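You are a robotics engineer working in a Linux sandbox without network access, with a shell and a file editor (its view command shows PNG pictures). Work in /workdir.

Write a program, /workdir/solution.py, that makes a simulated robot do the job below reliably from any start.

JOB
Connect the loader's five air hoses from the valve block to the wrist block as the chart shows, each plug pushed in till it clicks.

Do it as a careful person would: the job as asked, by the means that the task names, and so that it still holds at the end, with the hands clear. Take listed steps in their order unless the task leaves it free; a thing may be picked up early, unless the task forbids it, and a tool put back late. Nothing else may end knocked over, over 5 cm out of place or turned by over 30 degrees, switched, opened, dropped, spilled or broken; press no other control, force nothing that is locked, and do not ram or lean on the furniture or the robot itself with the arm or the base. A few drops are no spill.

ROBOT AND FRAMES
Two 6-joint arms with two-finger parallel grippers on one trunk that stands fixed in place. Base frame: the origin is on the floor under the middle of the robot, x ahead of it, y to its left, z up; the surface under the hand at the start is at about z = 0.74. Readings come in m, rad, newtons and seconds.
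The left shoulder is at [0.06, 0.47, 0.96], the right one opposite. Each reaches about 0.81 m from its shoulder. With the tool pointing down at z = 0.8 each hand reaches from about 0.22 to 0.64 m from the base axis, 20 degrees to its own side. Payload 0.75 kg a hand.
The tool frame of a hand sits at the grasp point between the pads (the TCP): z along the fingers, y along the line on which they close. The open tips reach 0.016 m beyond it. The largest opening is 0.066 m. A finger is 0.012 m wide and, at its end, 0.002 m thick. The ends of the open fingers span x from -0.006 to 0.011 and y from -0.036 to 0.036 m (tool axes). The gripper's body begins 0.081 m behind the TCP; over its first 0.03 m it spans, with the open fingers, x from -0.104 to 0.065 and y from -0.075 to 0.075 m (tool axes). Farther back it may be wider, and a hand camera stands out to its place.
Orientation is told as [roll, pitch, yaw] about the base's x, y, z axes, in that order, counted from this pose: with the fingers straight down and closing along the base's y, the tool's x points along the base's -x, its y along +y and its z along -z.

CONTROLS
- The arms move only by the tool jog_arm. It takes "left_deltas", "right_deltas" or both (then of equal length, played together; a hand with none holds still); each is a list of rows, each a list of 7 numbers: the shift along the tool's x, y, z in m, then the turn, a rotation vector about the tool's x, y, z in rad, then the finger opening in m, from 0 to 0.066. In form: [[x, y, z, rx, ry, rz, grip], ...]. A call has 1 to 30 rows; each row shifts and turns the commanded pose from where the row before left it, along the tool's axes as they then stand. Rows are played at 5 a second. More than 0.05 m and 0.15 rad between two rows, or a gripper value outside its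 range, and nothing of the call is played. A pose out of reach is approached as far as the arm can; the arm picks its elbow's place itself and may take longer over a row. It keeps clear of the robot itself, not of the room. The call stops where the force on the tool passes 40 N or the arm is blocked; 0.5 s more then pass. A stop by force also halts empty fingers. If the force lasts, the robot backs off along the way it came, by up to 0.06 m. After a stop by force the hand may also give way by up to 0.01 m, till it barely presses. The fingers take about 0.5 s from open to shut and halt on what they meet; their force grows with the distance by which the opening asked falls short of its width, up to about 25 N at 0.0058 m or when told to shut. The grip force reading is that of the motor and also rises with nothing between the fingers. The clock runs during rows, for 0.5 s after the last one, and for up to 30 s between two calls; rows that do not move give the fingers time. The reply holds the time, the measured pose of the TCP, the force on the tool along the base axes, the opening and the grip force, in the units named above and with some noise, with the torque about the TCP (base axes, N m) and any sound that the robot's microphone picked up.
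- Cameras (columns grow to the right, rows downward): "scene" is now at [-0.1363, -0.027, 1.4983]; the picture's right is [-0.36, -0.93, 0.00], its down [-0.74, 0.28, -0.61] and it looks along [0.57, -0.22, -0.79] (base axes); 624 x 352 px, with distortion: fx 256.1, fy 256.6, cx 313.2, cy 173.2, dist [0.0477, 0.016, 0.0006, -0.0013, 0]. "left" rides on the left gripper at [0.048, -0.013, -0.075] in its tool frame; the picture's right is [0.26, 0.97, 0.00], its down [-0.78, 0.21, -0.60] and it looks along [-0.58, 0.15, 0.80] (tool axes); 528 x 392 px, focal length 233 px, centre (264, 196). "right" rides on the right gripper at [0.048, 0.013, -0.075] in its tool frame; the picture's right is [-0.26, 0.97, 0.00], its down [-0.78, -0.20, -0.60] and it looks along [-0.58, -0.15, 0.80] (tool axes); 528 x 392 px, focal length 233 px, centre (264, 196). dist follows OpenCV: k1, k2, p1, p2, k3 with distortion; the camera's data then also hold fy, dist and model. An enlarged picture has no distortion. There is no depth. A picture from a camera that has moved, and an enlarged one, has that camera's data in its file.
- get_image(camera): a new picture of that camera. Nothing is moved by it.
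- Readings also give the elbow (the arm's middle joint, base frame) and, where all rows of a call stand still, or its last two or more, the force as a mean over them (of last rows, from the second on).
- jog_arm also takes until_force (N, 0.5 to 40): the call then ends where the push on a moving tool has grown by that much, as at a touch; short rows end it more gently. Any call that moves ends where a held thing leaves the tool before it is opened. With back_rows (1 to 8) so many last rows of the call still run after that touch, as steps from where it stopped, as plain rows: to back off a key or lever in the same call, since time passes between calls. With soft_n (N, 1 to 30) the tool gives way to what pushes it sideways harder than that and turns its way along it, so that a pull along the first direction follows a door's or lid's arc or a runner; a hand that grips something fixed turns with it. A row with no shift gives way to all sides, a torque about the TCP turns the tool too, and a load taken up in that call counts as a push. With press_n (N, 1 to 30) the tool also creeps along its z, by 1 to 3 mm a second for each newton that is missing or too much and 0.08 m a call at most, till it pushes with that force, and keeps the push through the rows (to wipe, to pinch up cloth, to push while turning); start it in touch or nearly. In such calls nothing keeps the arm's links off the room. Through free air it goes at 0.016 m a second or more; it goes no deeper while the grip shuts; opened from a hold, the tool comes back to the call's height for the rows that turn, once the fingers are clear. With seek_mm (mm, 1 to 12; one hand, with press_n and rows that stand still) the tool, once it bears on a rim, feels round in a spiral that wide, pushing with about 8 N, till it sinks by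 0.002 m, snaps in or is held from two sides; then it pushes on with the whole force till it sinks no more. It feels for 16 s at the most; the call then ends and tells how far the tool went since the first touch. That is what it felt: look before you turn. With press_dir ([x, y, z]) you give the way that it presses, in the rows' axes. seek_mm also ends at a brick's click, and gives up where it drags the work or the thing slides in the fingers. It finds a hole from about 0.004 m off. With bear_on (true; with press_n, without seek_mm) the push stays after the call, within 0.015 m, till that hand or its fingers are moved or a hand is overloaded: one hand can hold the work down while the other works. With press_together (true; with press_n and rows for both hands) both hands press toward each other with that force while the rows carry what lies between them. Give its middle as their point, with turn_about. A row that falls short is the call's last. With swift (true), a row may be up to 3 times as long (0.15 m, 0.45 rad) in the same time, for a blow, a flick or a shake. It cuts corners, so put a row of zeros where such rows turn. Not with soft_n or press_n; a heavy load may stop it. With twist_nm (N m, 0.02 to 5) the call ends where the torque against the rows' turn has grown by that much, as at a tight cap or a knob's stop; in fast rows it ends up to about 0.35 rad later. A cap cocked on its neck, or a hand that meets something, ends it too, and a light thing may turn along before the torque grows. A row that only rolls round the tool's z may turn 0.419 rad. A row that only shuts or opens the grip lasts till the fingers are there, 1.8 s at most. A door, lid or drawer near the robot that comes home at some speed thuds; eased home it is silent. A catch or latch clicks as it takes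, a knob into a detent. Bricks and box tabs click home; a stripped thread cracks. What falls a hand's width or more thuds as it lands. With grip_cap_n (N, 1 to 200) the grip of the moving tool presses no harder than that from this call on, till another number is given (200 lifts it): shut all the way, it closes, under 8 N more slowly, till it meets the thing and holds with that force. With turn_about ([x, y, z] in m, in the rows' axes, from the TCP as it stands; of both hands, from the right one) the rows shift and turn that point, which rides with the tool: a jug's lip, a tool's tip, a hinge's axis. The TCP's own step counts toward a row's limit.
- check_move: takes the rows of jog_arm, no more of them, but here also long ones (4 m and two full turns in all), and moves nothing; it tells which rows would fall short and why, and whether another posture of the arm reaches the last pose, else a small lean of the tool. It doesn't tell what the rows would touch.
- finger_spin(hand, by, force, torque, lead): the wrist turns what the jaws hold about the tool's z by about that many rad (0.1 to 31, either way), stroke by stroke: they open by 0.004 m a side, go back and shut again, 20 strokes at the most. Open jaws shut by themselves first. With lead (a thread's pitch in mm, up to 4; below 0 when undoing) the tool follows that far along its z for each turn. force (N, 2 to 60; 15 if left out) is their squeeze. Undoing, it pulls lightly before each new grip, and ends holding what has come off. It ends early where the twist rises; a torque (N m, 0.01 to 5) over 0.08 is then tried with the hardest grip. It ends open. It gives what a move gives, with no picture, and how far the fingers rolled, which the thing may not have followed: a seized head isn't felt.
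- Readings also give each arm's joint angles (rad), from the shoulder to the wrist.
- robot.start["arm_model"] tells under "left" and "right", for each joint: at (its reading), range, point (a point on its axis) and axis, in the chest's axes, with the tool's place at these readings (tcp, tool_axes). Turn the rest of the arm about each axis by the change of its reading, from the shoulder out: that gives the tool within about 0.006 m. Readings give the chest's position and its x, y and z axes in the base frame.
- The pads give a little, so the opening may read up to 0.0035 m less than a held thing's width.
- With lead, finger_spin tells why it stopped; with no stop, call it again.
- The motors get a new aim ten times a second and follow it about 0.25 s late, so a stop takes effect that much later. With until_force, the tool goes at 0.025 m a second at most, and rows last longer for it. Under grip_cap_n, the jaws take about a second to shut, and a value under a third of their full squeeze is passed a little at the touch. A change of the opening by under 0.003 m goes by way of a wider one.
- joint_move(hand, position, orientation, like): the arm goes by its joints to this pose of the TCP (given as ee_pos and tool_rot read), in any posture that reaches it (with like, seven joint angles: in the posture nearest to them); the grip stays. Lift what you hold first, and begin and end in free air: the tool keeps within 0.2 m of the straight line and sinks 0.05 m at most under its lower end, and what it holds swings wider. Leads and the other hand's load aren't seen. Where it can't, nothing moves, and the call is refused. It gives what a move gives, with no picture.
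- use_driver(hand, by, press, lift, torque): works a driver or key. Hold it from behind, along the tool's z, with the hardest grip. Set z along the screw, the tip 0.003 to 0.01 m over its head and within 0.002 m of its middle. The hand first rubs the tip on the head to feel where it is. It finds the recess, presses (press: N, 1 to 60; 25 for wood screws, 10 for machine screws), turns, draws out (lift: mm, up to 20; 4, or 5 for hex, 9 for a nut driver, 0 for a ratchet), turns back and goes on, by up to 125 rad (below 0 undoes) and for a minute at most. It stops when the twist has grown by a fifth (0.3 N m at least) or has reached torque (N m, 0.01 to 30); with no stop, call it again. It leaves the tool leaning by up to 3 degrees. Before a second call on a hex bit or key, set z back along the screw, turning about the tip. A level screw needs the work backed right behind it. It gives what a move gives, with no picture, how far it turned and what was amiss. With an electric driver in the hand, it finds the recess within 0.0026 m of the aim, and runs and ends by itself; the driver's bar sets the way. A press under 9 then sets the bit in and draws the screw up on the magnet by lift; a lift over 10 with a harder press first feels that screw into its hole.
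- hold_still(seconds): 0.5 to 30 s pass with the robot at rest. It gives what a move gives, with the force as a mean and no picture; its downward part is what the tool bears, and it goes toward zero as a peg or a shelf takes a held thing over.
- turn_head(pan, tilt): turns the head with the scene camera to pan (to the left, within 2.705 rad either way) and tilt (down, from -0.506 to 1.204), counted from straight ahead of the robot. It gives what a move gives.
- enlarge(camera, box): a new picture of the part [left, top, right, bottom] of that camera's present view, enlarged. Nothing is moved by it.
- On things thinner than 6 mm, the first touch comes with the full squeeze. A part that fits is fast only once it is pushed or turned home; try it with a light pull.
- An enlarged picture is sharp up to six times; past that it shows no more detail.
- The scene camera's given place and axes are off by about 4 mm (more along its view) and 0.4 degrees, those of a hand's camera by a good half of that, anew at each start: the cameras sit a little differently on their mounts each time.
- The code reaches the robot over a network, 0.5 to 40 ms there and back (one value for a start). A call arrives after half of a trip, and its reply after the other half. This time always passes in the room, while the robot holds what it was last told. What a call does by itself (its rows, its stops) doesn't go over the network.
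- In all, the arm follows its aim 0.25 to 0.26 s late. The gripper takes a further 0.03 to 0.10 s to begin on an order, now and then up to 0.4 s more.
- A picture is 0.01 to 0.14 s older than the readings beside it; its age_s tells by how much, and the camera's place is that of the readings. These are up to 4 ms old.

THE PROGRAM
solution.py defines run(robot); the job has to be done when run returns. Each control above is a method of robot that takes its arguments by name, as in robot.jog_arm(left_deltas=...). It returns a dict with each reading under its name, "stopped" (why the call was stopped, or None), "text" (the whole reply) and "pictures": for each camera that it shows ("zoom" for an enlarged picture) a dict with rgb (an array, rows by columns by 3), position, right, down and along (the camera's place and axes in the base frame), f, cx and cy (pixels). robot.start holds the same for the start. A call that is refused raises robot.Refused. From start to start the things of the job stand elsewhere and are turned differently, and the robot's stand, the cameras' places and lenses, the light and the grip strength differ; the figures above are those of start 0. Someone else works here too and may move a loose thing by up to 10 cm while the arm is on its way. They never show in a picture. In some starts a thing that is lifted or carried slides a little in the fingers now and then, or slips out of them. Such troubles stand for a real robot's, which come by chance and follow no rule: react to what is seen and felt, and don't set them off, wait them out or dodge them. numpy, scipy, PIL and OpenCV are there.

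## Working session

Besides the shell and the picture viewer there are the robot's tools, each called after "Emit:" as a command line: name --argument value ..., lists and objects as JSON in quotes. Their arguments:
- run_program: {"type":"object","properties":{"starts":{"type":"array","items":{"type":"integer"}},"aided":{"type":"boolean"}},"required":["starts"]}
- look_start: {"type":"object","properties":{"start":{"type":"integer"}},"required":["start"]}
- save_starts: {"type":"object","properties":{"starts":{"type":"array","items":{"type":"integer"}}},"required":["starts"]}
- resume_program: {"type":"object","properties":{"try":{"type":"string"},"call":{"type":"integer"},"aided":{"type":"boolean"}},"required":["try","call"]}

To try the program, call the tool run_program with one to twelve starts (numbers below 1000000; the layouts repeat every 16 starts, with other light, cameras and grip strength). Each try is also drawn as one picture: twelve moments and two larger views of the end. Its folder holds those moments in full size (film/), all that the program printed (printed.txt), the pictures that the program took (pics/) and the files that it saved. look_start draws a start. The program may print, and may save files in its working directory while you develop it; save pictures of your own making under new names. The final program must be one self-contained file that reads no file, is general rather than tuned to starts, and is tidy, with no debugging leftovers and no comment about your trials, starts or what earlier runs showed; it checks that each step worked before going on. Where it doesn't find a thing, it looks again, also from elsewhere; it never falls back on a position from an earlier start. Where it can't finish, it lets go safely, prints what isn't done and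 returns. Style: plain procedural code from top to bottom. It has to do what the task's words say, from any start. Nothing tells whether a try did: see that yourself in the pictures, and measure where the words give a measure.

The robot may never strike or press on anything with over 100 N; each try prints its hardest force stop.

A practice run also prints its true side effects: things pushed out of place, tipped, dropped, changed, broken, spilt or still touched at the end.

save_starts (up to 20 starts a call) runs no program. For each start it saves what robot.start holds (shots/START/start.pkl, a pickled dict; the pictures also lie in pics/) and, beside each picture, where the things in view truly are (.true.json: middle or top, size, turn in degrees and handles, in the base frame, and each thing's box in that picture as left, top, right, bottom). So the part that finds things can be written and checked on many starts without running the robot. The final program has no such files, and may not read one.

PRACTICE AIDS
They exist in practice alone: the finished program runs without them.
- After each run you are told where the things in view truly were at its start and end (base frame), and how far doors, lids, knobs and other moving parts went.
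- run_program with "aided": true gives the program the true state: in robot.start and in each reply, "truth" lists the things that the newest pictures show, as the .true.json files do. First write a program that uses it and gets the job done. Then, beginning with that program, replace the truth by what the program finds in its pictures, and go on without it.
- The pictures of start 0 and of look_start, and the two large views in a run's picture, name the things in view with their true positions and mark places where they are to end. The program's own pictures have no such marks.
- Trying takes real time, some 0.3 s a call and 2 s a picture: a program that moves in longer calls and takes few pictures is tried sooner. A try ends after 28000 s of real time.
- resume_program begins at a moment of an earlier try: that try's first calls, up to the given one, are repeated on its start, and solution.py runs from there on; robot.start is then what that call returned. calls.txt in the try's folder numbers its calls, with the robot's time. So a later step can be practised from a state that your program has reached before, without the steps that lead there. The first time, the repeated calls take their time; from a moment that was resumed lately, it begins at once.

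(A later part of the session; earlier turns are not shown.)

Emit:
run_program --starts '[4000,4001,4002,4003,4004,4005,4006,4007,4008,4009,4010,4013]'

```text
start 4000: the program ran to its end; ended at 542 s after 531 calls; force stops 0; side effects: none; picture: runs/042_start4000/film.png
truly, at the start (base frame, m): green air hose middle [0.325, -0.167, 0.744]; green hose plug middle [0.371, 0.058, 0.748], turned 50.0 degrees; green hose plug middle [0.315, -0.397, 0.748], turned 116.0 degrees; blue air hose middle [0.239, -0.004, 0.744]; blue hose plug middle [0.282, -0.231, 0.748], turned 21.0 degrees; white air hose middle [0.28, -0.101, 0.75]; white hose plug middle [0.307, 0.124, 0.748], turned 165.0 degrees; white hose plug middle [0.323, -0.323, 0.748], turned 21.0 degrees; red air hose middle [0.421, -0.021, 0.745]; red hose plug middle [0.478, 0.203, 0.748], turned 27.0 degrees; red hose plug middle [0.361, -0.243, 0.748], turned 106.0 degrees; yellow air hose middle [0.435, -0.074, 0.743]; yellow hose plug middle [0.403, 0.154, 0.748], turned 53.0 degrees; yellow hose plug middle [0.443, -0.3, 0.748], turned 36.0 degrees
truly, at the end (base frame, m): green air hose middle [0.417, -0.126, 0.771]; green hose plug middle [0.504, 0.036, 0.785], turned 90.0 degrees; green hose plug middle [0.504, -0.288, 0.785], turned 91.0 degrees; blue air hose middle [0.416, 0.005, 0.774]; blue hose plug middle [0.504, 0.168, 0.785], turned -91.0 degrees; blue hose plug middle [0.504, -0.156, 0.785], turned -95.0 degrees; white air hose middle [0.392, -0.104, 0.765]; white hose plug middle [0.504, -0.008, 0.785], turned 90.0 degrees; white hose plug middle [0.504, -0.2, 0.785], turned 90.0 degrees; red air hose middle [0.399, 0.007, 0.761]; red hose plug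 middle [0.504, 0.124, 0.784], turned 86.0 degrees; red hose plug middle [0.504, -0.112, 0.785], turned 136.0 degrees; yellow air hose middle [0.417, -0.082, 0.767]; yellow hose plug middle [0.504, 0.08, 0.785], turned -29.0 degrees; yellow hose plug middle [0.504, -0.244, 0.785], turned 91.0 degrees; clamp nut middle [0.415, -0.64, 0.87], turned -90.0 degrees

start 4001: the program ran to its end; ended at 623 s after 621 calls; force stops 0; side effects: none; picture: runs/042_start4001/film.png
truly, at the start (base frame, m): green air hose middle [0.219, -0.062, 0.744]; green hose plug middle [0.228, -0.293, 0.748], turned 109.0 degrees; blue air hose middle [0.293, -0.007, 0.744]; blue hose plug middle [0.292, 0.224, 0.748], turned 92.0 degrees; blue hose plug middle [0.294, -0.238, 0.748], turned 95.0 degrees; white air hose middle [0.334, -0.042, 0.744]; white hose plug middle [0.331, 0.189, 0.748], turned 69.0 degrees; white hose plug middle [0.337, -0.273, 0.748], turned 107.0 degrees; red air hose middle [0.428, -0.172, 0.743]; red hose plug middle [0.431, 0.058, 0.748], turned 73.0 degrees; red hose plug middle [0.403, -0.402, 0.748], turned 99.0 degrees; yellow air hose middle [0.467, -0.035, 0.743]; yellow hose plug middle [0.456, 0.196, 0.748], turned 81.0 degrees; yellow hose plug middle [0.477, -0.266, 0.748], turned 163.0 degrees; hose chart middle [0.711, -0.098, 0.873], turned -94.0 degrees; new cartridge middle [0.385, -0.5, 0.77], turned 90.0 degrees
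truly, at the end (base frame, m): green air hose middle [0.416, -0.127, 0.774]; green hose plug middle [0.504, 0.036, 0.785], turned -84.0 degrees; green hose plug middle [0.504, -0.288, 0.784], turned 91.0 degrees; blue air hose middle [0.416, 0.006, 0.772]; blue hose plug middle [0.504, 0.168, 0.785], turned -76.0 degrees; blue hose plug middle [0.504, -0.156, 0.785], turned 92.0 degrees; white air hose middle [0.391, -0.106, 0.762]; white hose plug middle [0.504, -0.008, 0.785], turned -88.0 degrees; white hose plug middle [0.504, -0.2, 0.785], turned 92.0 degrees; red air hose middle [0.402, -0.014, 0.761]; red hose plug middle [0.504, 0.123, 0.785], turned 91.0 degrees; red hose plug middle [0.504, -0.112, 0.785], turned 95.0 degrees; yellow air hose middle [0.433, -0.067, 0.761]; yellow hose plug middle [0.504, 0.08, 0.785], turned 90.0 degrees; yellow hose plug middle [0.504, -0.244, 0.785], turned -93.0 degrees; clamp nut middle [0.415, -0.64, 0.87], turned -90.0 degrees

start 4002: the program ran to its end; ended at 567 s after 572 calls; force stops 0; side effects: none; picture: runs/042_start4002/film.png
truly, at the start (base frame, m): green air hose middle [0.225, -0.178, 0.744]; green hose plug middle [0.241, 0.052, 0.748], turned 65.0 degrees; blue air hose middle [0.285, -0.165, 0.744]; blue hose plug middle [0.284, 0.066, 0.748], turned 93.0 degrees; blue hose plug middle [0.286, -0.396, 0.748], turned 95.0 degrees; white air hose middle [0.33, -0.16, 0.744]; white hose plug middle [0.33, 0.071, 0.748], turned 62.0 degrees; white hose plug middle [0.33, -0.391, 0.748], turned 110.0 degrees; red air hose middle [0.368, -0.181, 0.743]; red hose plug middle [0.363, 0.05, 0.748], turned 35.0 degrees; red hose plug middle [0.372, -0.412, 0.748], turned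 128.0 degrees; yellow air hose middle [0.454, -0.246, 0.743]; yellow hose plug middle [0.448, -0.015, 0.748], turned 56.0 degrees; yellow hose plug middle [0.459, -0.477, 0.748], turned 141.0 degrees; new cartridge middle [0.385, -0.6, 0.77], turned 90.0 degrees; clamp nut middle [0.415, -0.74, 0.87], turned -90.0 degrees
truly, at the end (base frame, m): green air hose middle [0.416, -0.226, 0.774]; green hose plug middle [0.504, -0.064, 0.785], turned -91.0 degrees; green hose plug middle [0.504, -0.388, 0.785], turned -91.0 degrees; blue air hose middle [0.416, -0.094, 0.772]; blue hose plug middle [0.504, 0.068, 0.784], turned 6.0 degrees; blue hose plug middle [0.504, -0.256, 0.784], turned 97.0 degrees; white air hose middle [0.391, -0.205, 0.762]; white hose plug middle [0.504, -0.108, 0.785], turned -87.0 degrees; white hose plug middle [0.504, -0.3, 0.784], turned 96.0 degrees; red air hose middle [0.397, -0.094, 0.761]; red hose plug middle [0.504, 0.024, 0.785], turned -90.0 degrees; red hose plug middle [0.504, -0.212, 0.785], turned 93.0 degrees; yellow air hose middle [0.418, -0.182, 0.764]; yellow hose plug middle [0.504, -0.02, 0.785], turned 80.0 degrees; yellow hose plug middle [0.504, -0.344, 0.784], turned 97.0 degrees; new cartridge middle [0.385, -0.6, 0.77], turned 90.0 degrees

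start 4003: the program ran to its end; ended at 600 s after 580 calls; force stops 0; side effects: none; picture: runs/042_start4003/film.png
truly, at the start (base frame, m): green air hose middle [0.316, -0.146, 0.744]; green hose plug middle [0.297, 0.083, 0.748], turned 62.0 degrees; green hose plug middle [0.352, -0.374, 0.748], turned 100.0 degrees; blue air hose middle [0.251, -0.014, 0.744]; blue hose plug middle [0.235, 0.216, 0.748], turned 88.0 degrees; blue hose plug middle [0.271, -0.244, 0.748], turned 103.0 degrees; white air hose middle [0.32, -0.056, 0.745]; white hose plug middle [0.304, 0.173, 0.748], turned 121.0 degrees; white hose plug middle [0.303, -0.286, 0.748], turned -99.0 degrees; red air hose middle [0.407, -0.013, 0.743]; red hose plug middle [0.355, 0.212, 0.748], turned 65.0 degrees; red hose plug middle [0.436, -0.241, 0.748], turned 88.0 degrees; yellow air hose middle [0.459, -0.126, 0.743]; yellow hose plug middle [0.421, 0.101, 0.748], turned 31.0 degrees; yellow hose plug middle [0.49, -0.355, 0.748], turned 159.0 degrees; hose chart middle [0.719, -0.019, 0.873], turned -85.0 degrees
truly, at the end (base frame, m): green air hose middle [0.417, -0.126, 0.773]; green hose plug middle [0.504, 0.036, 0.785], turned -94.0 degrees; green hose plug middle [0.504, -0.288, 0.785], turned 98.0 degrees; blue air hose middle [0.415, 0.005, 0.773]; blue hose plug middle [0.504, 0.168, 0.785], turned -86.0 degrees; blue hose plug middle [0.504, -0.156, 0.785], turned -101.0 degrees; white air hose middle [0.391, -0.103, 0.762]; white hose plug middle [0.504, -0.008, 0.785], turned -88.0 degrees; white hose plug middle [0.504, -0.2, 0.785], turned -90.0 degrees; red air hose middle [0.396, 0.005, 0.761]; red hose plug middle [0.504, 0.124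, 0.784], turned -20.0 degrees; red hose plug middle [0.504, -0.112, 0.785], turned 124.0 degrees; yellow air hose middle [0.419, -0.083, 0.765]; yellow hose plug middle [0.504, 0.08, 0.785], turned 90.0 degrees; yellow hose plug middle [0.504, -0.244, 0.785], turned 91.0 degrees; clamp nut middle [0.415, -0.64, 0.87], turned -90.0 degrees

start 4004: the program ran to its end; ended at 533 s after 502 calls; force stops 0; side effects: none; picture: runs/042_start4004/film.png
truly, at the start (base frame, m): green air hose middle [0.331, -0.178, 0.743]; green hose plug middle [0.265, 0.043, 0.748], turned 52.0 degrees; green hose plug middle [0.394, -0.399, 0.748], turned 29.0 degrees; blue air hose middle [0.247, -0.016, 0.744]; blue hose plug middle [0.224, 0.214, 0.748], turned 94.0 degrees; blue hose plug middle [0.27, -0.246, 0.748], turned 102.0 degrees; white air hose middle [0.31, -0.014, 0.744]; white hose plug middle [0.284, 0.215, 0.748], turned 59.0 degrees; white hose plug middle [0.31, -0.243, 0.748], turned -100.0 degrees; red air hose middle [0.358, -0.09, 0.744]; red hose plug middle [0.359, 0.141, 0.748], turned 68.0 degrees; red hose plug middle [0.344, -0.32, 0.748], turned -98.0 degrees; yellow air hose middle [0.453, -0.099, 0.743]; yellow hose plug middle [0.47, 0.132, 0.748], turned 51.0 degrees; yellow hose plug middle [0.436, -0.329, 0.748], turned 136.0 degrees; new cartridge middle [0.385, -0.5, 0.77], turned 90.0 degrees
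truly, at the end (base frame, m): green air hose middle [0.416, -0.128, 0.77]; green hose plug middle [0.504, 0.036, 0.785], turned -89.0 degrees; green hose plug middle [0.504, -0.288, 0.785], turned 94.0 degrees; blue air hose middle [0.415, 0.008, 0.777]; blue hose plug middle [0.504, 0.168, 0.785], turned -89.0 degrees; blue hose plug middle [0.504, -0.156, 0.785], turned -91.0 degrees; white air hose middle [0.391, -0.103, 0.762]; white hose plug middle [0.504, -0.008, 0.785], turned -89.0 degrees; white hose plug middle [0.504, -0.2, 0.785], turned 97.0 degrees; red air hose middle [0.409, -0.013, 0.766]; red hose plug middle [0.504, 0.124, 0.785], turned -90.0 degrees; red hose plug middle [0.504, -0.112, 0.785], turned 102.0 degrees; yellow air hose middle [0.419, -0.081, 0.765]; yellow hose plug middle [0.504, 0.08, 0.785], turned 90.0 degrees; yellow hose plug middle [0.504, -0.244, 0.785], turned 91.0 degrees; clamp nut middle [0.415, -0.64, 0.87], turned -90.0 degrees

start 4005: the program ran to its end; ended at 537 s after 499 calls; force stops 0; side effects: none; picture: runs/042_start4005/film.png
truly, at the start (base frame, m): green air hose middle [0.263, -0.086, 0.744]; green hose plug middle [0.226, 0.142, 0.748], turned 96.0 degrees; green hose plug middle [0.301, -0.314, 0.748], turned 98.0 degrees; blue air hose middle [0.278, 0.031, 0.744]; blue hose plug middle [0.282, 0.262, 0.748], turned 73.0 degrees; blue hose plug middle [0.27, -0.2, 0.748], turned -94.0 degrees; white air hose middle [0.394, -0.087, 0.746]; white hose plug middle [0.333, 0.135, 0.748], turned 15.0 degrees; white hose plug middle [0.432, -0.314, 0.748], turned -175.0 degrees; red air hose middle [0.367, -0.086, 0.743]; red hose plug middle [0.389, 0.143, 0.748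], turned 28.0 degrees; red hose plug middle [0.369, -0.314, 0.748], turned -178.0 degrees; yellow air hose middle [0.451, 0.034, 0.743]; yellow hose plug middle [0.453, 0.265, 0.748], turned 51.0 degrees; yellow hose plug middle [0.448, -0.197, 0.748], turned 141.0 degrees; new cartridge middle [0.385, -0.45, 0.77], turned 90.0 degrees
truly, at the end (base frame, m): green air hose middle [0.415, -0.076, 0.777]; green hose plug middle [0.504, 0.086, 0.785], turned -87.0 degrees; green hose plug middle [0.504, -0.238, 0.785], turned 90.0 degrees; blue air hose middle [0.415, 0.058, 0.775]; blue hose plug middle [0.504, 0.218, 0.785], turned 87.0 degrees; blue hose plug middle [0.504, -0.105, 0.785], turned -88.0 degrees; white air hose middle [0.39, -0.054, 0.765]; white hose plug middle [0.504, 0.042, 0.785], turned -89.0 degrees; white hose plug middle [0.504, -0.15, 0.785], turned -91.0 degrees; red air hose middle [0.395, 0.055, 0.766]; red hose plug middle [0.504, 0.174, 0.784], turned -85.0 degrees; red hose plug middle [0.504, -0.062, 0.785], turned -90.0 degrees; yellow air hose middle [0.418, -0.031, 0.768]; yellow hose plug middle [0.504, 0.13, 0.785], turned 90.0 degrees; yellow hose plug middle [0.504, -0.194, 0.785], turned 88.0 degrees; clamp nut middle [0.415, -0.59, 0.87], turned -90.0 degrees

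start 4006: the program ran to its end; ended at 570 s after 589 calls; force stops 0; side effects: none; picture: runs/042_start4006/film.png
truly, at the start (base frame, m): green air hose middle [0.222, -0.058, 0.744]; green hose plug middle [0.231, 0.173, 0.748], turned 84.0 degrees; blue air hose middle [0.273, -0.01, 0.744]; blue hose plug middle [0.274, 0.22, 0.748], turned 95.0 degrees; blue hose plug middle [0.228, -0.234, 0.748], turned 0.0 degrees; white air hose middle [0.302, -0.1, 0.744]; white hose plug middle [0.309, 0.131, 0.748], turned 72.0 degrees; white hose plug middle [0.293, -0.331, 0.748], turned 126.0 degrees; red air hose middle [0.482, -0.182, 0.743]; red hose plug middle [0.478, 0.05, 0.748], turned 35.0 degrees; red hose plug middle [0.486, -0.412, 0.748], turned 128.0 degrees; yellow air hose middle [0.404, -0.002, 0.743]; yellow hose plug middle [0.406, 0.229, 0.748], turned 54.0 degrees; yellow hose plug middle [0.402, -0.233, 0.748], turned 140.0 degrees; new cartridge middle [0.385, -0.5, 0.77], turned 90.0 degrees
truly, at the end (base frame, m): green air hose middle [0.415, -0.127, 0.776]; green hose plug middle [0.504, 0.036, 0.785], turned -89.0 degrees; green hose plug middle [0.504, -0.288, 0.785], turned -88.0 degrees; blue air hose middle [0.415, 0.006, 0.774]; blue hose plug middle [0.504, 0.168, 0.785], turned -89.0 degrees; blue hose plug middle [0.503, -0.156, 0.785], turned -90.0 degrees; white air hose middle [0.391, -0.105, 0.763]; white hose plug middle [0.504, -0.008, 0.785], turned -89.0 degrees; white hose plug middle [0.504, -0.2, 0.785], turned 90.0 degrees; red air hose middle [0.397, 0.005, 0.761]; red hose plug middle [0.504, 0.124, 0.785], turned -86.0 degrees; red hose plug middle [0.504, -0.112, 0.785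], turned 90.0 degrees; yellow air hose middle [0.418, -0.082, 0.768]; yellow hose plug middle [0.504, 0.08, 0.785], turned 84.0 degrees; yellow hose plug middle [0.504, -0.244, 0.785], turned 90.0 degrees; clamp nut middle [0.415, -0.64, 0.87], turned -90.0 degrees

start 4007: the program ran to its end; ended at 569 s after 549 calls; force stops 0; side effects: none; picture: runs/042_start4007/film.png
truly, at the start (base frame, m): green air hose middle [0.23, -0.129, 0.744]; green hose plug middle [0.248, -0.36, 0.748], turned 111.0 degrees; blue air hose middle [0.282, -0.105, 0.744]; blue hose plug middle [0.274, 0.126, 0.748], turned 94.0 degrees; blue hose plug middle [0.289, -0.336, 0.748], turned 97.0 degrees; white air hose middle [0.32, -0.176, 0.744]; white hose plug middle [0.316, 0.055, 0.748], turned 69.0 degrees; white hose plug middle [0.323, -0.407, 0.748], turned 107.0 degrees; red air hose middle [0.47, -0.195, 0.743]; red hose plug middle [0.478, 0.036, 0.748], turned 32.0 degrees; red hose plug middle [0.462, -0.426, 0.748], turned 125.0 degrees; yellow air hose middle [0.421, -0.131, 0.743]; yellow hose plug middle [0.421, 0.1, 0.748], turned 55.0 degrees; yellow hose plug middle [0.42, -0.362, 0.748], turned 140.0 degrees; new cartridge middle [0.385, -0.6, 0.77], turned 90.0 degrees; hose chart middle [0.73, -0.089, 0.873], turned -93.0 degrees
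truly, at the end (base frame, m): green air hose middle [0.416, -0.226, 0.775]; green hose plug middle [0.504, -0.064, 0.785], turned -90.0 degrees; green hose plug middle [0.504, -0.388, 0.785], turned -90.0 degrees; blue air hose middle [0.416, -0.094, 0.773]; blue hose plug middle [0.504, 0.068, 0.785], turned -89.0 degrees; blue hose plug middle [0.504, -0.256, 0.785], turned 92.0 degrees; white air hose middle [0.391, -0.204, 0.762]; white hose plug middle [0.504, -0.108, 0.785], turned 66.0 degrees; white hose plug middle [0.504, -0.3, 0.785], turned 93.0 degrees; red air hose middle [0.397, -0.097, 0.761]; red hose plug middle [0.504, 0.024, 0.785], turned -89.0 degrees; red hose plug middle [0.504, -0.212, 0.785], turned 90.0 degrees; yellow air hose middle [0.418, -0.181, 0.768]; yellow hose plug middle [0.504, -0.02, 0.785], turned 89.0 degrees; yellow hose plug middle [0.504, -0.344, 0.785], turned 91.0 degrees; new cartridge middle [0.385, -0.6, 0.77], turned 90.0 degrees

start 4008: the program ran to its end; ended at 596 s after 568 calls; force stops 0; side effects: none; picture: runs/042_start4008/film.png
truly, at the start (base frame, m): green air hose middle [0.217, -0.212, 0.744]; green hose plug middle [0.22, 0.016, 0.748], turned 1.0 degrees; green hose plug middle [0.228, -0.44, 0.748], turned -11.0 degrees; blue air hose middle [0.24, -0.126, 0.745]; blue hose plug middle [0.283, 0.101, 0.748], turned 33.0 degrees; white air hose middle [0.325, -0.188, 0.744]; white hose plug middle [0.322, 0.043, 0.748], turned 69.0 degrees; white hose plug middle [0.328, -0.419, 0.748], turned 107.0 degrees; red air hose middle [0.375, -0.162, 0.743]; red hose plug middle [0.374, 0.069, 0.748], turned 34.0 degrees; red hose plug middle [0.375, -0.393, 0.748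], turned 127.0 degrees; yellow air hose middle [0.457, -0.116, 0.743]; yellow hose plug middle [0.478, 0.114, 0.748], turned 50.0 degrees; yellow hose plug middle [0.436, -0.346, 0.748], turned 135.0 degrees; new cartridge middle [0.385, -0.6, 0.77], turned 90.0 degrees; clamp nut middle [0.415, -0.74, 0.87], turned -90.0 degrees
truly, at the end (base frame, m): green air hose middle [0.415, -0.226, 0.775]; green hose plug middle [0.504, -0.064, 0.785], turned -88.0 degrees; green hose plug middle [0.504, -0.388, 0.785], turned -94.0 degrees; blue air hose middle [0.415, -0.093, 0.774]; blue hose plug middle [0.504, 0.068, 0.785], turned -89.0 degrees; blue hose plug middle [0.504, -0.256, 0.785], turned -90.0 degrees; white air hose middle [0.391, -0.206, 0.763]; white hose plug middle [0.504, -0.108, 0.785], turned -89.0 degrees; white hose plug middle [0.504, -0.3, 0.785], turned 90.0 degrees; red air hose middle [0.397, -0.096, 0.761]; red hose plug middle [0.504, 0.024, 0.785], turned -83.0 degrees; red hose plug middle [0.504, -0.212, 0.785], turned 90.0 degrees; yellow air hose middle [0.418, -0.182, 0.767]; yellow hose plug middle [0.504, -0.02, 0.785], turned 82.0 degrees; yellow hose plug middle [0.504, -0.344, 0.785], turned 90.0 degrees; new cartridge middle [0.385, -0.6, 0.77], turned 90.0 degrees

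start 4009: the program ran to its end; ended at 545 s after 527 calls; force stops 0; side effects: none; picture: runs/042_start4009/film.png
truly, at the start (base frame, m): green air hose middle [0.302, -0.151, 0.744]; green hose plug middle [0.264, 0.077, 0.748], turned 78.0 degrees; green hose plug middle [0.339, -0.379, 0.748], turned 116.0 degrees; blue air hose middle [0.255, -0.02, 0.744]; blue hose plug middle [0.245, 0.211, 0.748], turned 95.0 degrees; blue hose plug middle [0.265, -0.25, 0.748], turned 97.0 degrees; white air hose middle [0.437, -0.126, 0.744]; white hose plug middle [0.449, 0.105, 0.748], turned 66.0 degrees; white hose plug middle [0.425, -0.356, 0.748], turned 103.0 degrees; red air hose middle [0.363, -0.024, 0.743]; red hose plug middle [0.36, 0.207, 0.748], turned 35.0 degrees; red hose plug middle [0.366, -0.255, 0.748], turned 128.0 degrees; yellow air hose middle [0.47, -0.063, 0.743]; yellow hose plug middle [0.479, 0.168, 0.748], turned 53.0 degrees; yellow hose plug middle [0.46, -0.294, 0.748], turned 138.0 degrees
truly, at the end (base frame, m): green air hose middle [0.416, -0.128, 0.775]; green hose plug middle [0.504, 0.036, 0.785], turned -92.0 degrees; green hose plug middle [0.504, -0.288, 0.785], turned 91.0 degrees; blue air hose middle [0.416, 0.006, 0.772]; blue hose plug middle [0.504, 0.168, 0.785], turned -86.0 degrees; blue hose plug middle [0.504, -0.156, 0.785], turned 94.0 degrees; white air hose middle [0.391, -0.104, 0.761]; white hose plug middle [0.504, -0.008, 0.784], turned 84.0 degrees; white hose plug middle [0.504, -0.2, 0.785], turned 92.0 degrees; red air hose middle [0.396, 0.006, 0.763]; red hose plug middle [0.504, 0.124, 0.785], turned 5.0 degrees; red hose plug middle [0.504, -0.112, 0.785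], turned -117.0 degrees; yellow air hose middle [0.419, -0.082, 0.763]; yellow hose plug middle [0.504, 0.08, 0.785], turned 92.0 degrees; yellow hose plug middle [0.504, -0.244, 0.785], turned 92.0 degrees; clamp nut middle [0.415, -0.64, 0.87], turned -90.0 degrees

start 4010: the program ran to its end; ended at 567 s after 536 calls; force stops 0; side effects: none; picture: runs/042_start4010/film.png
truly, at the start (base frame, m): green air hose middle [0.297, -0.149, 0.743]; green hose plug middle [0.23, 0.072, 0.748], turned 57.0 degrees; green hose plug middle [0.356, -0.371, 0.748], turned 43.0 degrees; blue air hose middle [0.255, -0.079, 0.745]; blue hose plug middle [0.275, 0.151, 0.748], turned 6.0 degrees; blue hose plug middle [0.242, -0.309, 0.748], turned 171.0 degrees; white air hose middle [0.316, -0.078, 0.745]; white hose plug middle [0.325, 0.153, 0.748], turned 35.0 degrees; white hose plug middle [0.291, -0.307, 0.748], turned -124.0 degrees; red air hose middle [0.448, -0.168, 0.743]; red hose plug middle [0.478, 0.061, 0.748], turned 27.0 degrees; red hose plug middle [0.418, -0.397, 0.748], turned 119.0 degrees; yellow air hose middle [0.412, -0.077, 0.743]; yellow hose plug middle [0.461, 0.149, 0.748], turned 39.0 degrees; yellow hose plug middle [0.362, -0.302, 0.748], turned 129.0 degrees
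truly, at the end (base frame, m): green air hose middle [0.416, -0.126, 0.776]; green hose plug middle [0.504, 0.036, 0.785], turned -90.0 degrees; green hose plug middle [0.504, -0.288, 0.785], turned -90.0 degrees; blue air hose middle [0.416, 0.006, 0.772]; blue hose plug middle [0.504, 0.168, 0.785], turned 88.0 degrees; blue hose plug middle [0.504, -0.156, 0.785], turned 90.0 degrees; white air hose middle [0.391, -0.103, 0.763]; white hose plug middle [0.504, -0.008, 0.785], turned -90.0 degrees; white hose plug middle [0.504, -0.2, 0.785], turned 91.0 degrees; red air hose middle [0.397, 0.003, 0.761]; red hose plug middle [0.504, 0.124, 0.785], turned 89.0 degrees; red hose plug middle [0.504, -0.112, 0.785], turned 91.0 degrees; yellow air hose middle [0.418, -0.082, 0.768]; yellow hose plug middle [0.504, 0.08, 0.785], turned 90.0 degrees; yellow hose plug middle [0.504, -0.244, 0.785], turned 91.0 degrees; clamp nut middle [0.415, -0.64, 0.87], turned -90.0 degrees

start 4013: the program ran to its end; ended at 693 s after 712 calls; force stops 0; side effects: none; picture: runs/042_start4013/film.png
truly, at the start (base frame, m): green air hose middle [0.202, -0.03, 0.744]; green hose plug middle [0.196, 0.201, 0.748], turned 70.0 degrees; blue air hose middle [0.261, -0.047, 0.744]; blue hose plug middle [0.252, 0.184, 0.748], turned 94.0 degrees; blue hose plug middle [0.269, -0.278, 0.748], turned 97.0 degrees; white air hose middle [0.317, -0.103, 0.744]; white hose plug middle [0.305, 0.128, 0.748], turned 72.0 degrees; white hose plug middle [0.329, -0.334, 0.748], turned 109.0 degrees; red air hose middle [0.436, -0.156, 0.743]; red hose plug middle [0.451, 0.075, 0.748], turned 30.0 degrees; red hose plug middle [0.42, -0.386, 0.748], turned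 123.0 degrees; yellow air hose middle [0.349, -0.036, 0.743]; yellow hose plug middle [0.309, 0.192, 0.748], turned 65.0 degrees; yellow hose plug middle [0.389, -0.263, 0.748], turned 150.0 degrees; new cartridge middle [0.385, -0.5, 0.77], turned 90.0 degrees; hose chart middle [0.716, -0.013, 0.873], turned -90.0 degrees
truly, at the end (base frame, m): green air hose middle [0.415, -0.126, 0.774]; green hose plug middle [0.503, 0.036, 0.784], turned -86.0 degrees; green hose plug middle [0.504, -0.288, 0.785], turned -91.0 degrees; blue air hose middle [0.416, 0.005, 0.772]; blue hose plug middle [0.504, 0.168, 0.784], turned -86.0 degrees; blue hose plug middle [0.504, -0.156, 0.785], turned 90.0 degrees; white air hose middle [0.391, -0.106, 0.762]; white hose plug middle [0.504, -0.008, 0.785], turned -86.0 degrees; white hose plug middle [0.504, -0.2, 0.785], turned 94.0 degrees; red air hose middle [0.397, 0.006, 0.76]; red hose plug middle [0.504, 0.124, 0.785], turned 87.0 degrees; red hose plug middle [0.504, -0.112, 0.785], turned 123.0 degrees; yellow air hose middle [0.417, -0.082, 0.767]; yellow hose plug middle [0.504, 0.08, 0.785], turned -46.0 degrees; yellow hose plug middle [0.504, -0.244, 0.784], turned 110.0 degrees; clamp nut middle [0.415, -0.64, 0.87], turned -90.0 degrees
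```

```bash
cd /workdir; for d in runs/042_*; do echo "$d: $(wc -c < $d/printed.txt) $(wc -l < $d/calls.txt)"; cat $d/printed.txt; done; cmp solution.py tmp/final_v3.py && echo same; wc -l solution.py; ls tmp | head -100
```

```text
runs/042_start4000: 0 531
runs/042_start4001: 0 621
runs/042_start4002: 0 572
runs/042_start4003: 0 580
runs/042_start4004: 0 502
runs/042_start4005: 0 499
runs/042_start4006: 0 589
runs/042_start4007: 0 549
runs/042_start4008: 0 568
runs/042_start4009: 0 527
runs/042_start4010: 0 536
runs/042_start4013: 0 712
same
1453 solution.py
L.py
R.py
R2.py
R3.py
T.py
a.png
a1.png
a1s.png
a2.png
an1.py
an10.py
an11.py
an2.py
an3.py
an4.py
an5.py
an6.py
an7.py
an8.py
an9.py
as.png
b.png
c.png
c.py
curves.pkl
e1.py
e2.py
e3.py
e4.py
e40.py
e41.py
e42.py
e43.py
e44.py
e5.py
ed.py
f.py
final_v1.py
final_v2.py
final_v3.py
fz.py
holds.py
lat.py
lint.py
mont.py
n.sh
o.sh
push.py
q1.py
q2.py
q3.py
q4.py
q5.py
q6.py
q7.py
s1.py
s2.py
s3.py
so.py
src_bak1
src_bak2
src_bak3
src_bak4
src_bak5
src_bak6
src_bak7
t1.py
t10.py
t11.py
t12.py
t13.py
t2.py
t3.py
t4.py
t5.py
t6.py
t7.py
t8.py
t9.py
tr.py
why.py
x1.txt
x2.txt
```

```bash
cd /workdir; sed -n 1,420p solution.py
```

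```text
"""Connect the loader's five air hoses from the valve block to the wrist block as the chart shows.

A plug's frame has x along its nose and its origin in the middle of its hexagon. A block's frame has x into its
ports and its origin at the mouth of the middle port. Lengths are in m, angles in rad, forces in N.
"""
from collections import Counter
from itertools import combinations, product

import cv2
import numpy as np
from scipy.optimize import least_squares, linear_sum_assignment
from scipy.spatial.transform import Rotation

UP = np.array([0.0, 0.0, 1.0])
TOOL_DOWN = np.diag([-1.0, 1.0, -1.0])
HANDS = ('left', 'right')
BLOCK_NAMES = ('valve', 'wrist')
COLOURS = ('blue', 'red', 'yellow', 'green', 'white')
ENDS = {(colour, side) for colour in COLOURS for side in (0, 1)}

TABLE_Z = 0.74
NEAR_EDGE = 0.23
PORT_Z = 0.785
PORT_PITCH = 0.044
BLOCK_TOP = 0.0355
RING_RADIUS = 0.00896
FACE_RES = 0.0005

HEX_RADIUS = 0.00852
HEX_HALF = 0.0133
NOSE_RADIUS = 0.00335
NOSE_TIP = 0.0259
FERRULE_RADII = (0.0053, 0.00435)
FERRULE_END = -0.0206
HOME_DEPTH = NOSE_TIP - HEX_HALF
HOSE_RADIUS = 0.003
HOSE_LENGTH = 0.42
LYING_Z = TABLE_Z + 0.0076

JOINTS = [0, 1, 3, 4, 5, 6]
JOINT_STIFFNESS = np.array([77.0, 240.0, 210.0, 46.0, 95.0, 30.0])
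FULL_STRETCH = 0.59
WIDE_OPEN = 0.066
HALF_OPEN = 0.036
FINGER_TIP = 0.016
USUAL_HOLD = np.array([-0.003, 0, 0.015])
HOVER = 0.055
PITCHES = np.radians([26, 20, 14])
LANDINGS = {0: 0.02, 0.012: 0.021, -0.012: 0.021, 0.032: 0.011, -0.026: 0.014, 0.042: 0.011, -0.04: 0.012}
SETTLING_PUSH = 16
HARDEST_PUSH = 24
MOST_MISSES = 3
MOST_ROUNDS = 50
MOST_IDLE_ROUNDS = 5


# ---------------------------------------------------------------- geometry and pictures

def unit(vector):
    return np.asarray(vector, float) / np.linalg.norm(vector)


def rotation(vector):
    return cv2.Rodrigues(np.asarray(vector, float))[0]


def rotation_vector(matrix):
    skew = np.array([matrix[2, 1] - matrix[1, 2], matrix[0, 2] - matrix[2, 0], matrix[1, 0] - matrix[0, 1]]) / 2
    return skew if np.linalg.norm(skew) < 1e-3 and np.trace(matrix) > 0 else cv2.Rodrigues(matrix)[0].ravel()


def frame_along(axis, roll=0.0):
    """A frame with x along the axis and y level, then rolled about x."""
    side = unit(np.cross(UP, axis))
    return np.c_[unit(axis), side, np.cross(unit(axis), side)] @ rotation([roll, 0, 0])


def project(view, points):
    rays = np.asarray(points) - view['position']
    depth = np.maximum(rays @ view['along'], 1e-3)
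    return np.stack([view['f'] * (rays @ view['right']) / depth + view['cx'],
                     view['f'] * (rays @ view['down']) / depth + view['cy']], -1)


def corrected(view, error, pivot):
    """The view with its camera turned about the pivot by error[3:] and shifted by error[:3]."""
    turn = rotation(error[3:])
    axes = {name: turn @ view[name] for name in ('right', 'down', 'along')}
    return {**view, **axes, 'position': pivot + turn @ (view['position'] - pivot) + error[:3]}


def rectify(view, origin, across, down, width, height, res):
    """The picture on a plane: pixel (i, j) shows the point origin + res * (i * across + j * down)."""
    lens = np.array([[view['f'], 0, view['cx'] - 0.5], [0, view['f'], view['cy'] - 0.5], [0, 0, 1]])
    axes = np.array([view['right'], view['down'], view['along']])
    mapping = lens @ axes @ np.c_[across * res, down * res, origin - view['position']]
    return cv2.warpPerspective(view['rgb'].astype(np.float32), mapping, (width, height),
                               flags=cv2.INTER_LINEAR | cv2.WARP_INVERSE_MAP)


def sample(image, pixels):
    """Values at a grid of (column, row) places."""
    return cv2.remap(image, pixels.astype(np.float32), None, cv2.INTER_LINEAR)


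def blur(image, sigma):
    return cv2.GaussianBlur(image, (0, 0), sigma)


def ramp(value, zero, one):
    """A straight rise from 0 to 1 between two values, level beyond them."""
    return np.clip((value - zero) / (one - zero), 0, 1)


def vertex(before, at, after):
    """Where the parabola through three neighbouring values has its top."""
    return np.clip(0.5 * (before - after) / np.minimum(before - 2 * at + after, -1e-9), -1, 1)


def peak(score):
    """Column, row and height of the highest point; the height is -1 where that lies on the border."""
    j, i = np.unravel_index(score.argmax(), score.shape)
    if 0 < i < score.shape[1] - 1 and 0 < j < score.shape[0] - 1:
        return i + vertex(*score[j, i - 1:i + 2]), j + vertex(*score[j - 1:j + 2, i]), float(score[j, i])
    return i, j, -1.0


def mat_colour(view):
    """Log colour of the green mat, which every other colour is judged against; None if too little of it shows."""
    logs = np.log(blur(view['rgb'].astype(np.float32), 1.5)[::3, ::3].reshape(-1, 3) + 4)
    tint = (logs[:, 0] + logs[:, 2]) / 2 - logs[:, 1]
    mat = logs[(tint > -0.42) & (tint < -0.09) & (logs[:, 1] > np.log(45)) & (np.abs(logs[:, 0] - logs[:, 2]) < 0.45)]
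    if len(mat) < 200:
        return None
    return (np.median(mat - mat[:, 1:2], 0) + np.median(mat[:, 1])).astype(np.float32)


def colour_maps(image, mat):
    """How far each pixel is of each hose colour, of brass and of the mat, from 0 to 1."""
    logs = np.log(image + 4) - mat
    red, blue = logs[..., 0] - logs[..., 1], logs[..., 2] - logs[..., 1]
    lit = ramp(logs.max(-1), -1.6, -1.2)
    warm = ramp(red, 0.08, 0.2) * ramp(red, 0.8, 0.6) * lit
    return {'blue': ramp(blue - red, 0.35, 0.75) * ramp(blue, 0.15, 0.4) * lit,
            'red': ramp(red, 0.6, 0.95) * lit,
            'yellow': warm * ramp(blue, -0.5, -0.85),
            'green': ramp(red, -0.17, -0.36) * ramp(blue, -0.08, -0.25) * lit,
            'white': ramp(red, 0.06, 0.15) * ramp(np.hypot(red - 0.21, blue - 0.08), 0.25, 0.15)
            * ramp(logs[..., 1], -0.55, -0.2),
            'brass': warm * ramp(blue, -0.05, -0.2) * ramp(blue, -1.0, -0.7),
            'mat': ramp(np.hypot(red, blue), 0.2, 0.12) * lit}


# ---------------------------------------------------------------- the blocks

def brassiness(image):
    image = image + 12
    return np.log(np.minimum(image[..., 0], 1.3 * image[..., 1]) / image[..., 2])


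def ring_score(image, res):
    """Correlation of a rectified face with a port's brass ring."""
    steps = np.arange(-int(0.015 / res), int(0.015 / res) + 1) * res
    radius = np.hypot(*np.meshgrid(steps, steps))
    inside = (radius > 0.005) & (radius < 0.0145)
    ring = np.exp(-0.5 * ((radius - RING_RADIUS) / 0.0013) ** 2)
    ring = unit((ring - ring[inside].mean()) * inside).astype(np.float32)
    disc = (inside / inside.sum()).astype(np.float32)
    brass = brassiness(image)
    spread = np.maximum(cv2.filter2D(brass * brass, -1, disc) - cv2.filter2D(brass, -1, disc) ** 2, 0)
    return cv2.filter2D(brass, -1, ring) / np.sqrt((spread + 0.03 ** 2) * inside.sum())


def find_port_rows(view, middle):
    """The two best rows of five rings around a point, from left to right, as (score, centre, yaw)."""
    res, found, rows = 0.001, [], []
    for yaw in np.radians(np.arange(-12, 12.1, 1.5)):
        ahead, left, _ = rotation(UP * yaw).T
        origin = np.r_[middle[:2], PORT_Z] + 0.2 * ahead + 0.5 * left
        rings = cv2.dilate(ring_score(rectify(view, origin, -left, -ahead, 1000, 400, res), res), np.ones((3, 3)))
        five = np.array([np.roll(rings, round(k * PORT_PITCH / res), 1) for k in range(-2, 3)])
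        score = (five.mean(0) + five.min(0)) / 2
        for _ in range(3):
            j, i = np.unravel_index(score.argmax(), score.shape)
            found.append((score[j, i], origin - res * (i * left + j * ahead), yaw))
            score[:, max(0, i - 200):i + 200] = -1
    for row in sorted(found, key=lambda row: -row[0]):
        if all(np.linalg.norm(row[1] - other[1]) > 0.2 for other in rows):
            rows.append(row)
    return sorted(rows[:2], key=lambda row: -row[1][1])


def block_faces(block):
    """The planes of the front and of the top, as rectify takes them."""
    ahead, left, _ = block['frame'].T
    corner = block['centre'] + 0.14 * left
    return [(corner + 0.06 * UP, -left, -UP, 560, 240, FACE_RES),
            (corner + 0.07 * ahead + BLOCK_TOP * UP, -left, -ahead, 560, 180, FACE_RES)]


def texture(image):
    grey = np.log(image[..., :2].mean(2) + 20)
    return blur(grey, 1.2) - blur(grey, 5)


def measure_block(view, centre, yaw):
    """A block's frame from its five rings, with patches of its lettering to know it by; None without the rings."""
    places = np.arange(2, -3, -1)
    for _ in range(3):
        left, rings, scores = rotation(UP * yaw)[:, 1], [], []
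        for place in places:
            origin = centre + left * (place * PORT_PITCH + 0.025) + UP * 0.025
            face = rectify(view, origin, -left, -UP, 101, 101, FACE_RES)
            i, j, score = peak(ring_score(face, FACE_RES)[34:67, 34:67])
            ray = origin - FACE_RES * ((i + 34) * left + (j + 34) * UP) - view['position']
            rings.append(view['position'] + ray * (PORT_Z - view['position'][2]) / ray[2])
            scores.append(score)
        centre, step = np.mean(rings, 0), places @ np.array(rings) / 10
        yaw = np.arctan2(-step[0], step[1])
        view = {**view, 'position': centre + (view['position'] - centre) * PORT_PITCH / np.linalg.norm(step)}
    if min(scores) < 0.4 or abs(np.linalg.norm(step) - PORT_PITCH) > 0.0005:
        return None
    block = {'centre': centre, 'frame': rotation(UP * yaw), 'patches': []}
    columns = 280 - 88 * places
    front = ([(i, 120, 26, 26) for i in columns] + [(i + d, 76, 22, 18) for i in columns for d in (-14, 14)]
             + [(i, 170, 24, 16) for i in 280 + 36 * places])
    top = [(i + d, 112, 22, 22) for i in columns for d in (-14, 14)] + [(i, 66, 26, 18) for i in 280 + 40 * places]
    pictures = [rectify(view, *face) for face in block_faces(block)]
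    for picture, boxes in zip(pictures, (front, top)):
        fine = texture(picture)
        block['patches'].append([(i, j, fine[j - h:j + h + 1, i - w:i + w + 1].copy()) for i, j, w, h in boxes])
    block['labels'] = [lettering(pictures[1][86:136, i - 44:i + 45]) for i in columns]
    return block


def port_place(block, port):
    return block['centre'] + block['frame'][:, 1] * (2 - port) * PORT_PITCH


def other_end(end):
    return end[0], 1 - end[1]


def mouth_of(cell, end):
    """The mouth of the port that the chart gives for an end."""
    return port_place(cell['blocks'][end[1]], cell['chart'][end[0]][end[1]])


def match_patches(view, block, reach):
    """Pairs of a point on the block and the pixel where the view shows it."""
    pairs = []
    for face, patches in zip(block_faces(block), block['patches']):
        origin, across, down = face[:3]
        fine = np.pad(texture(rectify(view, *face)), reach)
        for i, j, patch in patches:
            h, w = patch.shape[0] // 2, patch.shape[1] // 2
            window = fine[j - h:j + h + 1 + 2 * reach, i - w:i + w + 1 + 2 * reach]
            di, dj, score = peak(cv2.matchTemplate(window, patch, cv2.TM_CCOEFF_NORMED))
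            if score > 0.6:
                point = origin + FACE_RES * (i * across + j * down)
                pairs.append((point, project(view, point + FACE_RES * ((di - reach) * across + (dj - reach) * down))))
    return pairs


def locate_hand(view, blocks, tcp, guess):
    """The shift and turn that make a hand camera's view agree with the blocks, and how many patches then agree."""
    error = np.r_[guess, np.zeros(3)]
    for reach in (40, 12, 5):
        pairs = [pair for block in blocks for pair in match_patches(corrected(view, error, tcp), block, reach)]
        if len(pairs) < 6:
            return error, 0
        points, pixels = map(np.array, zip(*pairs))
        weights = np.linalg.norm(points - view['position'], axis=1)[:, None] / view['f'] / 0.0003

        def misfit(trial):
            misses = (project(corrected(view, trial, tcp), points) - pixels) * weights
            return np.r_[misses.ravel(), trial / np.repeat([0.01, 0.06], 3)]

        for scale in (10, 3, 1) if reach > 10 else (1,):
            error = least_squares(misfit, error, loss='cauchy', f_scale=scale, x_scale=np.repeat([0.001, 0.01], 3)).x
    agreeing = np.sum(np.hypot(*misfit(error)[:-6].reshape(-1, 2).T) < 3)
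    return error, agreeing


# ---------------------------------------------------------------- the chart

def lettering(image):
    """The shape of the word or digit in a picture, light or dark, as a unit vector."""
    grey = image.mean(2)
    ink = np.abs(grey - np.median(grey))
    _, parts, boxes, _ = cv2.connectedComponentsWithStats((ink > 0.45 * np.percentile(ink, 98)).astype(np.uint8))
    letters = [k for k, (_, top, _, height, _) in enumerate(boxes) if 0 < top < len(ink) - height and height > 10]
    if not letters:
        return np.zeros(48 * 20)
    i, j, w, h = cv2.boundingRect(np.isin(parts, letters).astype(np.uint8))
    shape = blur(cv2.resize(ink[j:j + h, i:i + w], (48, 20), interpolation=cv2.INTER_AREA), 1.0).ravel()
    return unit(shape - shape.mean())


def find_bars(image, mat):
    """Left and right end of the chart's bar of each colour but white, in pixels; None if one is missing."""
    maps, bars = colour_maps(image, mat), {}
    for colour in COLOURS[:4]:
        mask = cv2.morphologyEx((maps[colour] > 0.5).astype(np.uint8), cv2.MORPH_CLOSE, np.ones((1, 9)))
        outlines = [cv2.convexHull(outline) for outline in cv2.findContours(mask, cv2.RETR_EXTERNAL, 1)[0]]
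        for outline in sorted(outlines, key=cv2.contourArea, reverse=True):
            sides = sorted(cv2.minAreaRect(outline)[1])
            if sides[0] > 6 and 4 < sides[1] / sides[0] < 14 and cv2.contourArea(outline) > 0.8 * np.prod(sides):
                pixels = np.argwhere(cv2.fillConvexPoly(np.zeros_like(mask), outline, 1))[:, ::-1]
                middle = pixels.mean(0)
                along = np.linalg.eigh(np.cov(pixels.T))[1][:, 1]
                half = np.sqrt(3) * np.std(pixels @ along) * along * np.sign(along[0])
                bars[colour] = np.array([middle - half, middle + half])
                break
    return bars if len(bars) == 4 else None


def read_chart(view, mat, blocks, middle):
    """For each colour, its port on the valve block and on the wrist block; None if the chart can't be read."""
    left = blocks[0]['frame'][:, 1]
    image = rectify(view, middle + 0.3 * left + 0.2 * UP, -left, -UP, 800, 530, 0.00075)
    bars = find_bars(image, mat)
    if bars is None:
        return None
    order = sorted(bars, key=lambda colour: bars[colour][:, 1].mean())
    ends = np.concatenate([bars[colour] for colour in order])
    readings = []
    for white in range(5):
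        upright = np.array([(x, 75 + 50 * row) for row in range(5) if row != white for x in (100, 400)], float)
        mapping = cv2.findHomography(ends, upright)[0]
        if mapping is None or np.abs(cv2.perspectiveTransform(ends[None], mapping) - upright).max() > 5:
            continue
        sheet = cv2.warpPerspective(image, mapping, (560, 350))
        likeness, ports = 0, []
        for block, columns in zip(blocks, (slice(25, 92), slice(410, 555))):
            words = [lettering(sheet[50 + 50 * row:100 + 50 * row, columns]) for row in range(5)]
            match = np.array(words) @ np.array(block['labels']).T
            rows, chosen = linear_sum_assignment(-match)
            likeness += match[rows, chosen].mean() / 2
            ports.append(chosen.tolist())
        readings.append((likeness, dict(zip(order[:white] + ['white'] + order[white:], zip(*ports)))))
    likeness, chart = max(readings, key=lambda reading: reading[0], default=(0, None))
    return chart if likeness > 0.6 else None


# ---------------------------------------------------------------- plugs and rings

def table_maps(views, mat, middle, size):
    """Colour maps of a patch of the table from above, a pixel a mm with columns along x and rows along y.

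    Under (colour, 'gap') is each point's distance from the nearest thing of that colour.
    """
    origin = np.r_[middle[:2] - np.array(size) / 2, LYING_Z]
    width, height = (round(1000 * side) for side in size)
    image = np.max([rectify(view, origin, *np.eye(3)[:2], width, height, 0.001) for view in views], 0)
    maps = {**colour_maps(blur(image, 0.6), mat), 'origin': origin[:2]}
    for colour in COLOURS:
        solid = cv2.morphologyEx((maps[colour] > 0.5).astype(np.uint8), cv2.MORPH_OPEN, np.ones((3, 3)))
        maps[colour, 'gap'] = np.minimum(cv2.distanceTransform(1 - solid, cv2.DIST_L2, 5), 100) / 1000
    return maps


def values_at(maps, name, centres, headings=0.0, along=0, across=0):
    """A map's values at the points (along, across), in mm, from each centre with its heading; a row for each."""
    x, y = [grid.ravel() / 1000 for grid in np.meshgrid(along, across)]
    cos, sin = np.cos(np.atleast_1d(headings))[:, None], np.sin(np.atleast_1d(headings))[:, None]
    points = np.atleast_2d(centres)[:, None, :2] + np.stack([cos * x - sin * y, sin * x + cos * y], -1)
    return sample(maps[name], 1000 * (points - maps['origin']))


def cover(maps, name, centres, headings, along, across):
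    """The mean of a map over a grid of points around each centre."""
    return values_at(maps, name, centres, headings, along, across).mean(1)


def find_plugs(maps, colour):
    """The plugs of a colour that lie on the table: thick bars with brass at both ends and a hose behind."""
    thick = blur(maps[colour], 5) - blur(maps[colour], 15)
    tops = (thick > 0.36) & (thick == cv2.dilate(thick, np.ones((15, 15))))
    shifts = np.arange(-0.006, 0.0061, 0.001)
    dx, dy, headings = [grid.ravel() for grid in np.meshgrid(shifts, shifts, np.radians(np.arange(0, 360, 4)))]
    plugs = []
    for j, i in sorted(np.argwhere(tops), key=lambda top: -thick[tuple(top)])[:8]:
        centres = maps['origin'] + np.array([i, j]) / 1000 + np.c_[dx, dy]
        body = cover(maps, colour, centres, headings, (-11, -6, 0, 6, 11), (-6, -2, 2, 6))
        around = (cover(maps, colour, centres, headings, (-10, 0, 10), (-12, 12))
                  + cover(maps, colour, centres, headings, (-18, 18), (-8, 8))) / 2
        ferrule = cover(maps, 'brass', centres, headings, (-19, -17), (-2, 0, 2))
        nose = cover(maps, 'brass', centres, headings, (19, 22), (-1, 1))
        hose = (cover(maps, colour, centres, headings, (-26, -29, -32, -36), (-1, 1))
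                - cover(maps, colour, centres, headings, (29, 32, 36), (-1, 1)))
        score = 0.5 * body - 0.4 * around + 0.15 * ferrule + 0.1 * nose + 0.25 * hose
        k = score.argmax()
        if score[k] < 0.55 or body[k] < 0.55 or ferrule[k] + nose[k] < 0.5 or hose[k] < 0.2:
            continue
        plugs.append({'colour': colour, 'centre': np.r_[centres[k], LYING_Z], 'frame': rotation(UP * headings[k]),
                      'score': score[k]})
    return sorted(plugs, key=lambda plug: -plug['score'])[:2]


def same_plug(plug, other):
    return plug['colour'] == other['colour'] and np.linalg.norm((plug['centre'] - other['centre'])[:2]) < 0.03


def find_hose(maps, colour):
    """Points along a hose, its heading at each, and how far each lies from the hoses of other colours."""
    thin = blur(maps[colour], 1.5) - blur(maps[colour], 6)
    centres = maps['origin'] + np.argwhere(thin[::2, ::2] > 0.4)[:1000, ::-1] * 0.002
    if len(centres) == 0:
        return np.zeros((0, 3)), np.zeros(0), np.zeros(0)
    turns = np.radians(np.arange(0, 180, 6))
    fits = np.array([cover(maps, colour, centres, turn, (-14, -9, -4, 0, 4, 9, 14), (-1.5, 0, 1.5))
                     - cover(maps, colour, centres, turn, (-9, 0, 9), (-9, -6, 6, 9)) for turn in turns])
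    centres, headings = centres[fits.max(0) > 0.85], turns[fits.argmax(0)][fits.max(0) > 0.85]
    if len(centres) == 0:
        return np.zeros((0, 3)), np.zeros(0), np.zeros(0)
    gaps = np.min([values_at(maps, (other, 'gap'), centres, headings, (-6, 0, 6)).min(1)
                   for other in COLOURS if other != colour], 0)
    return np.c_[centres, np.full(len(centres), LYING_Z)], headings, gaps
```

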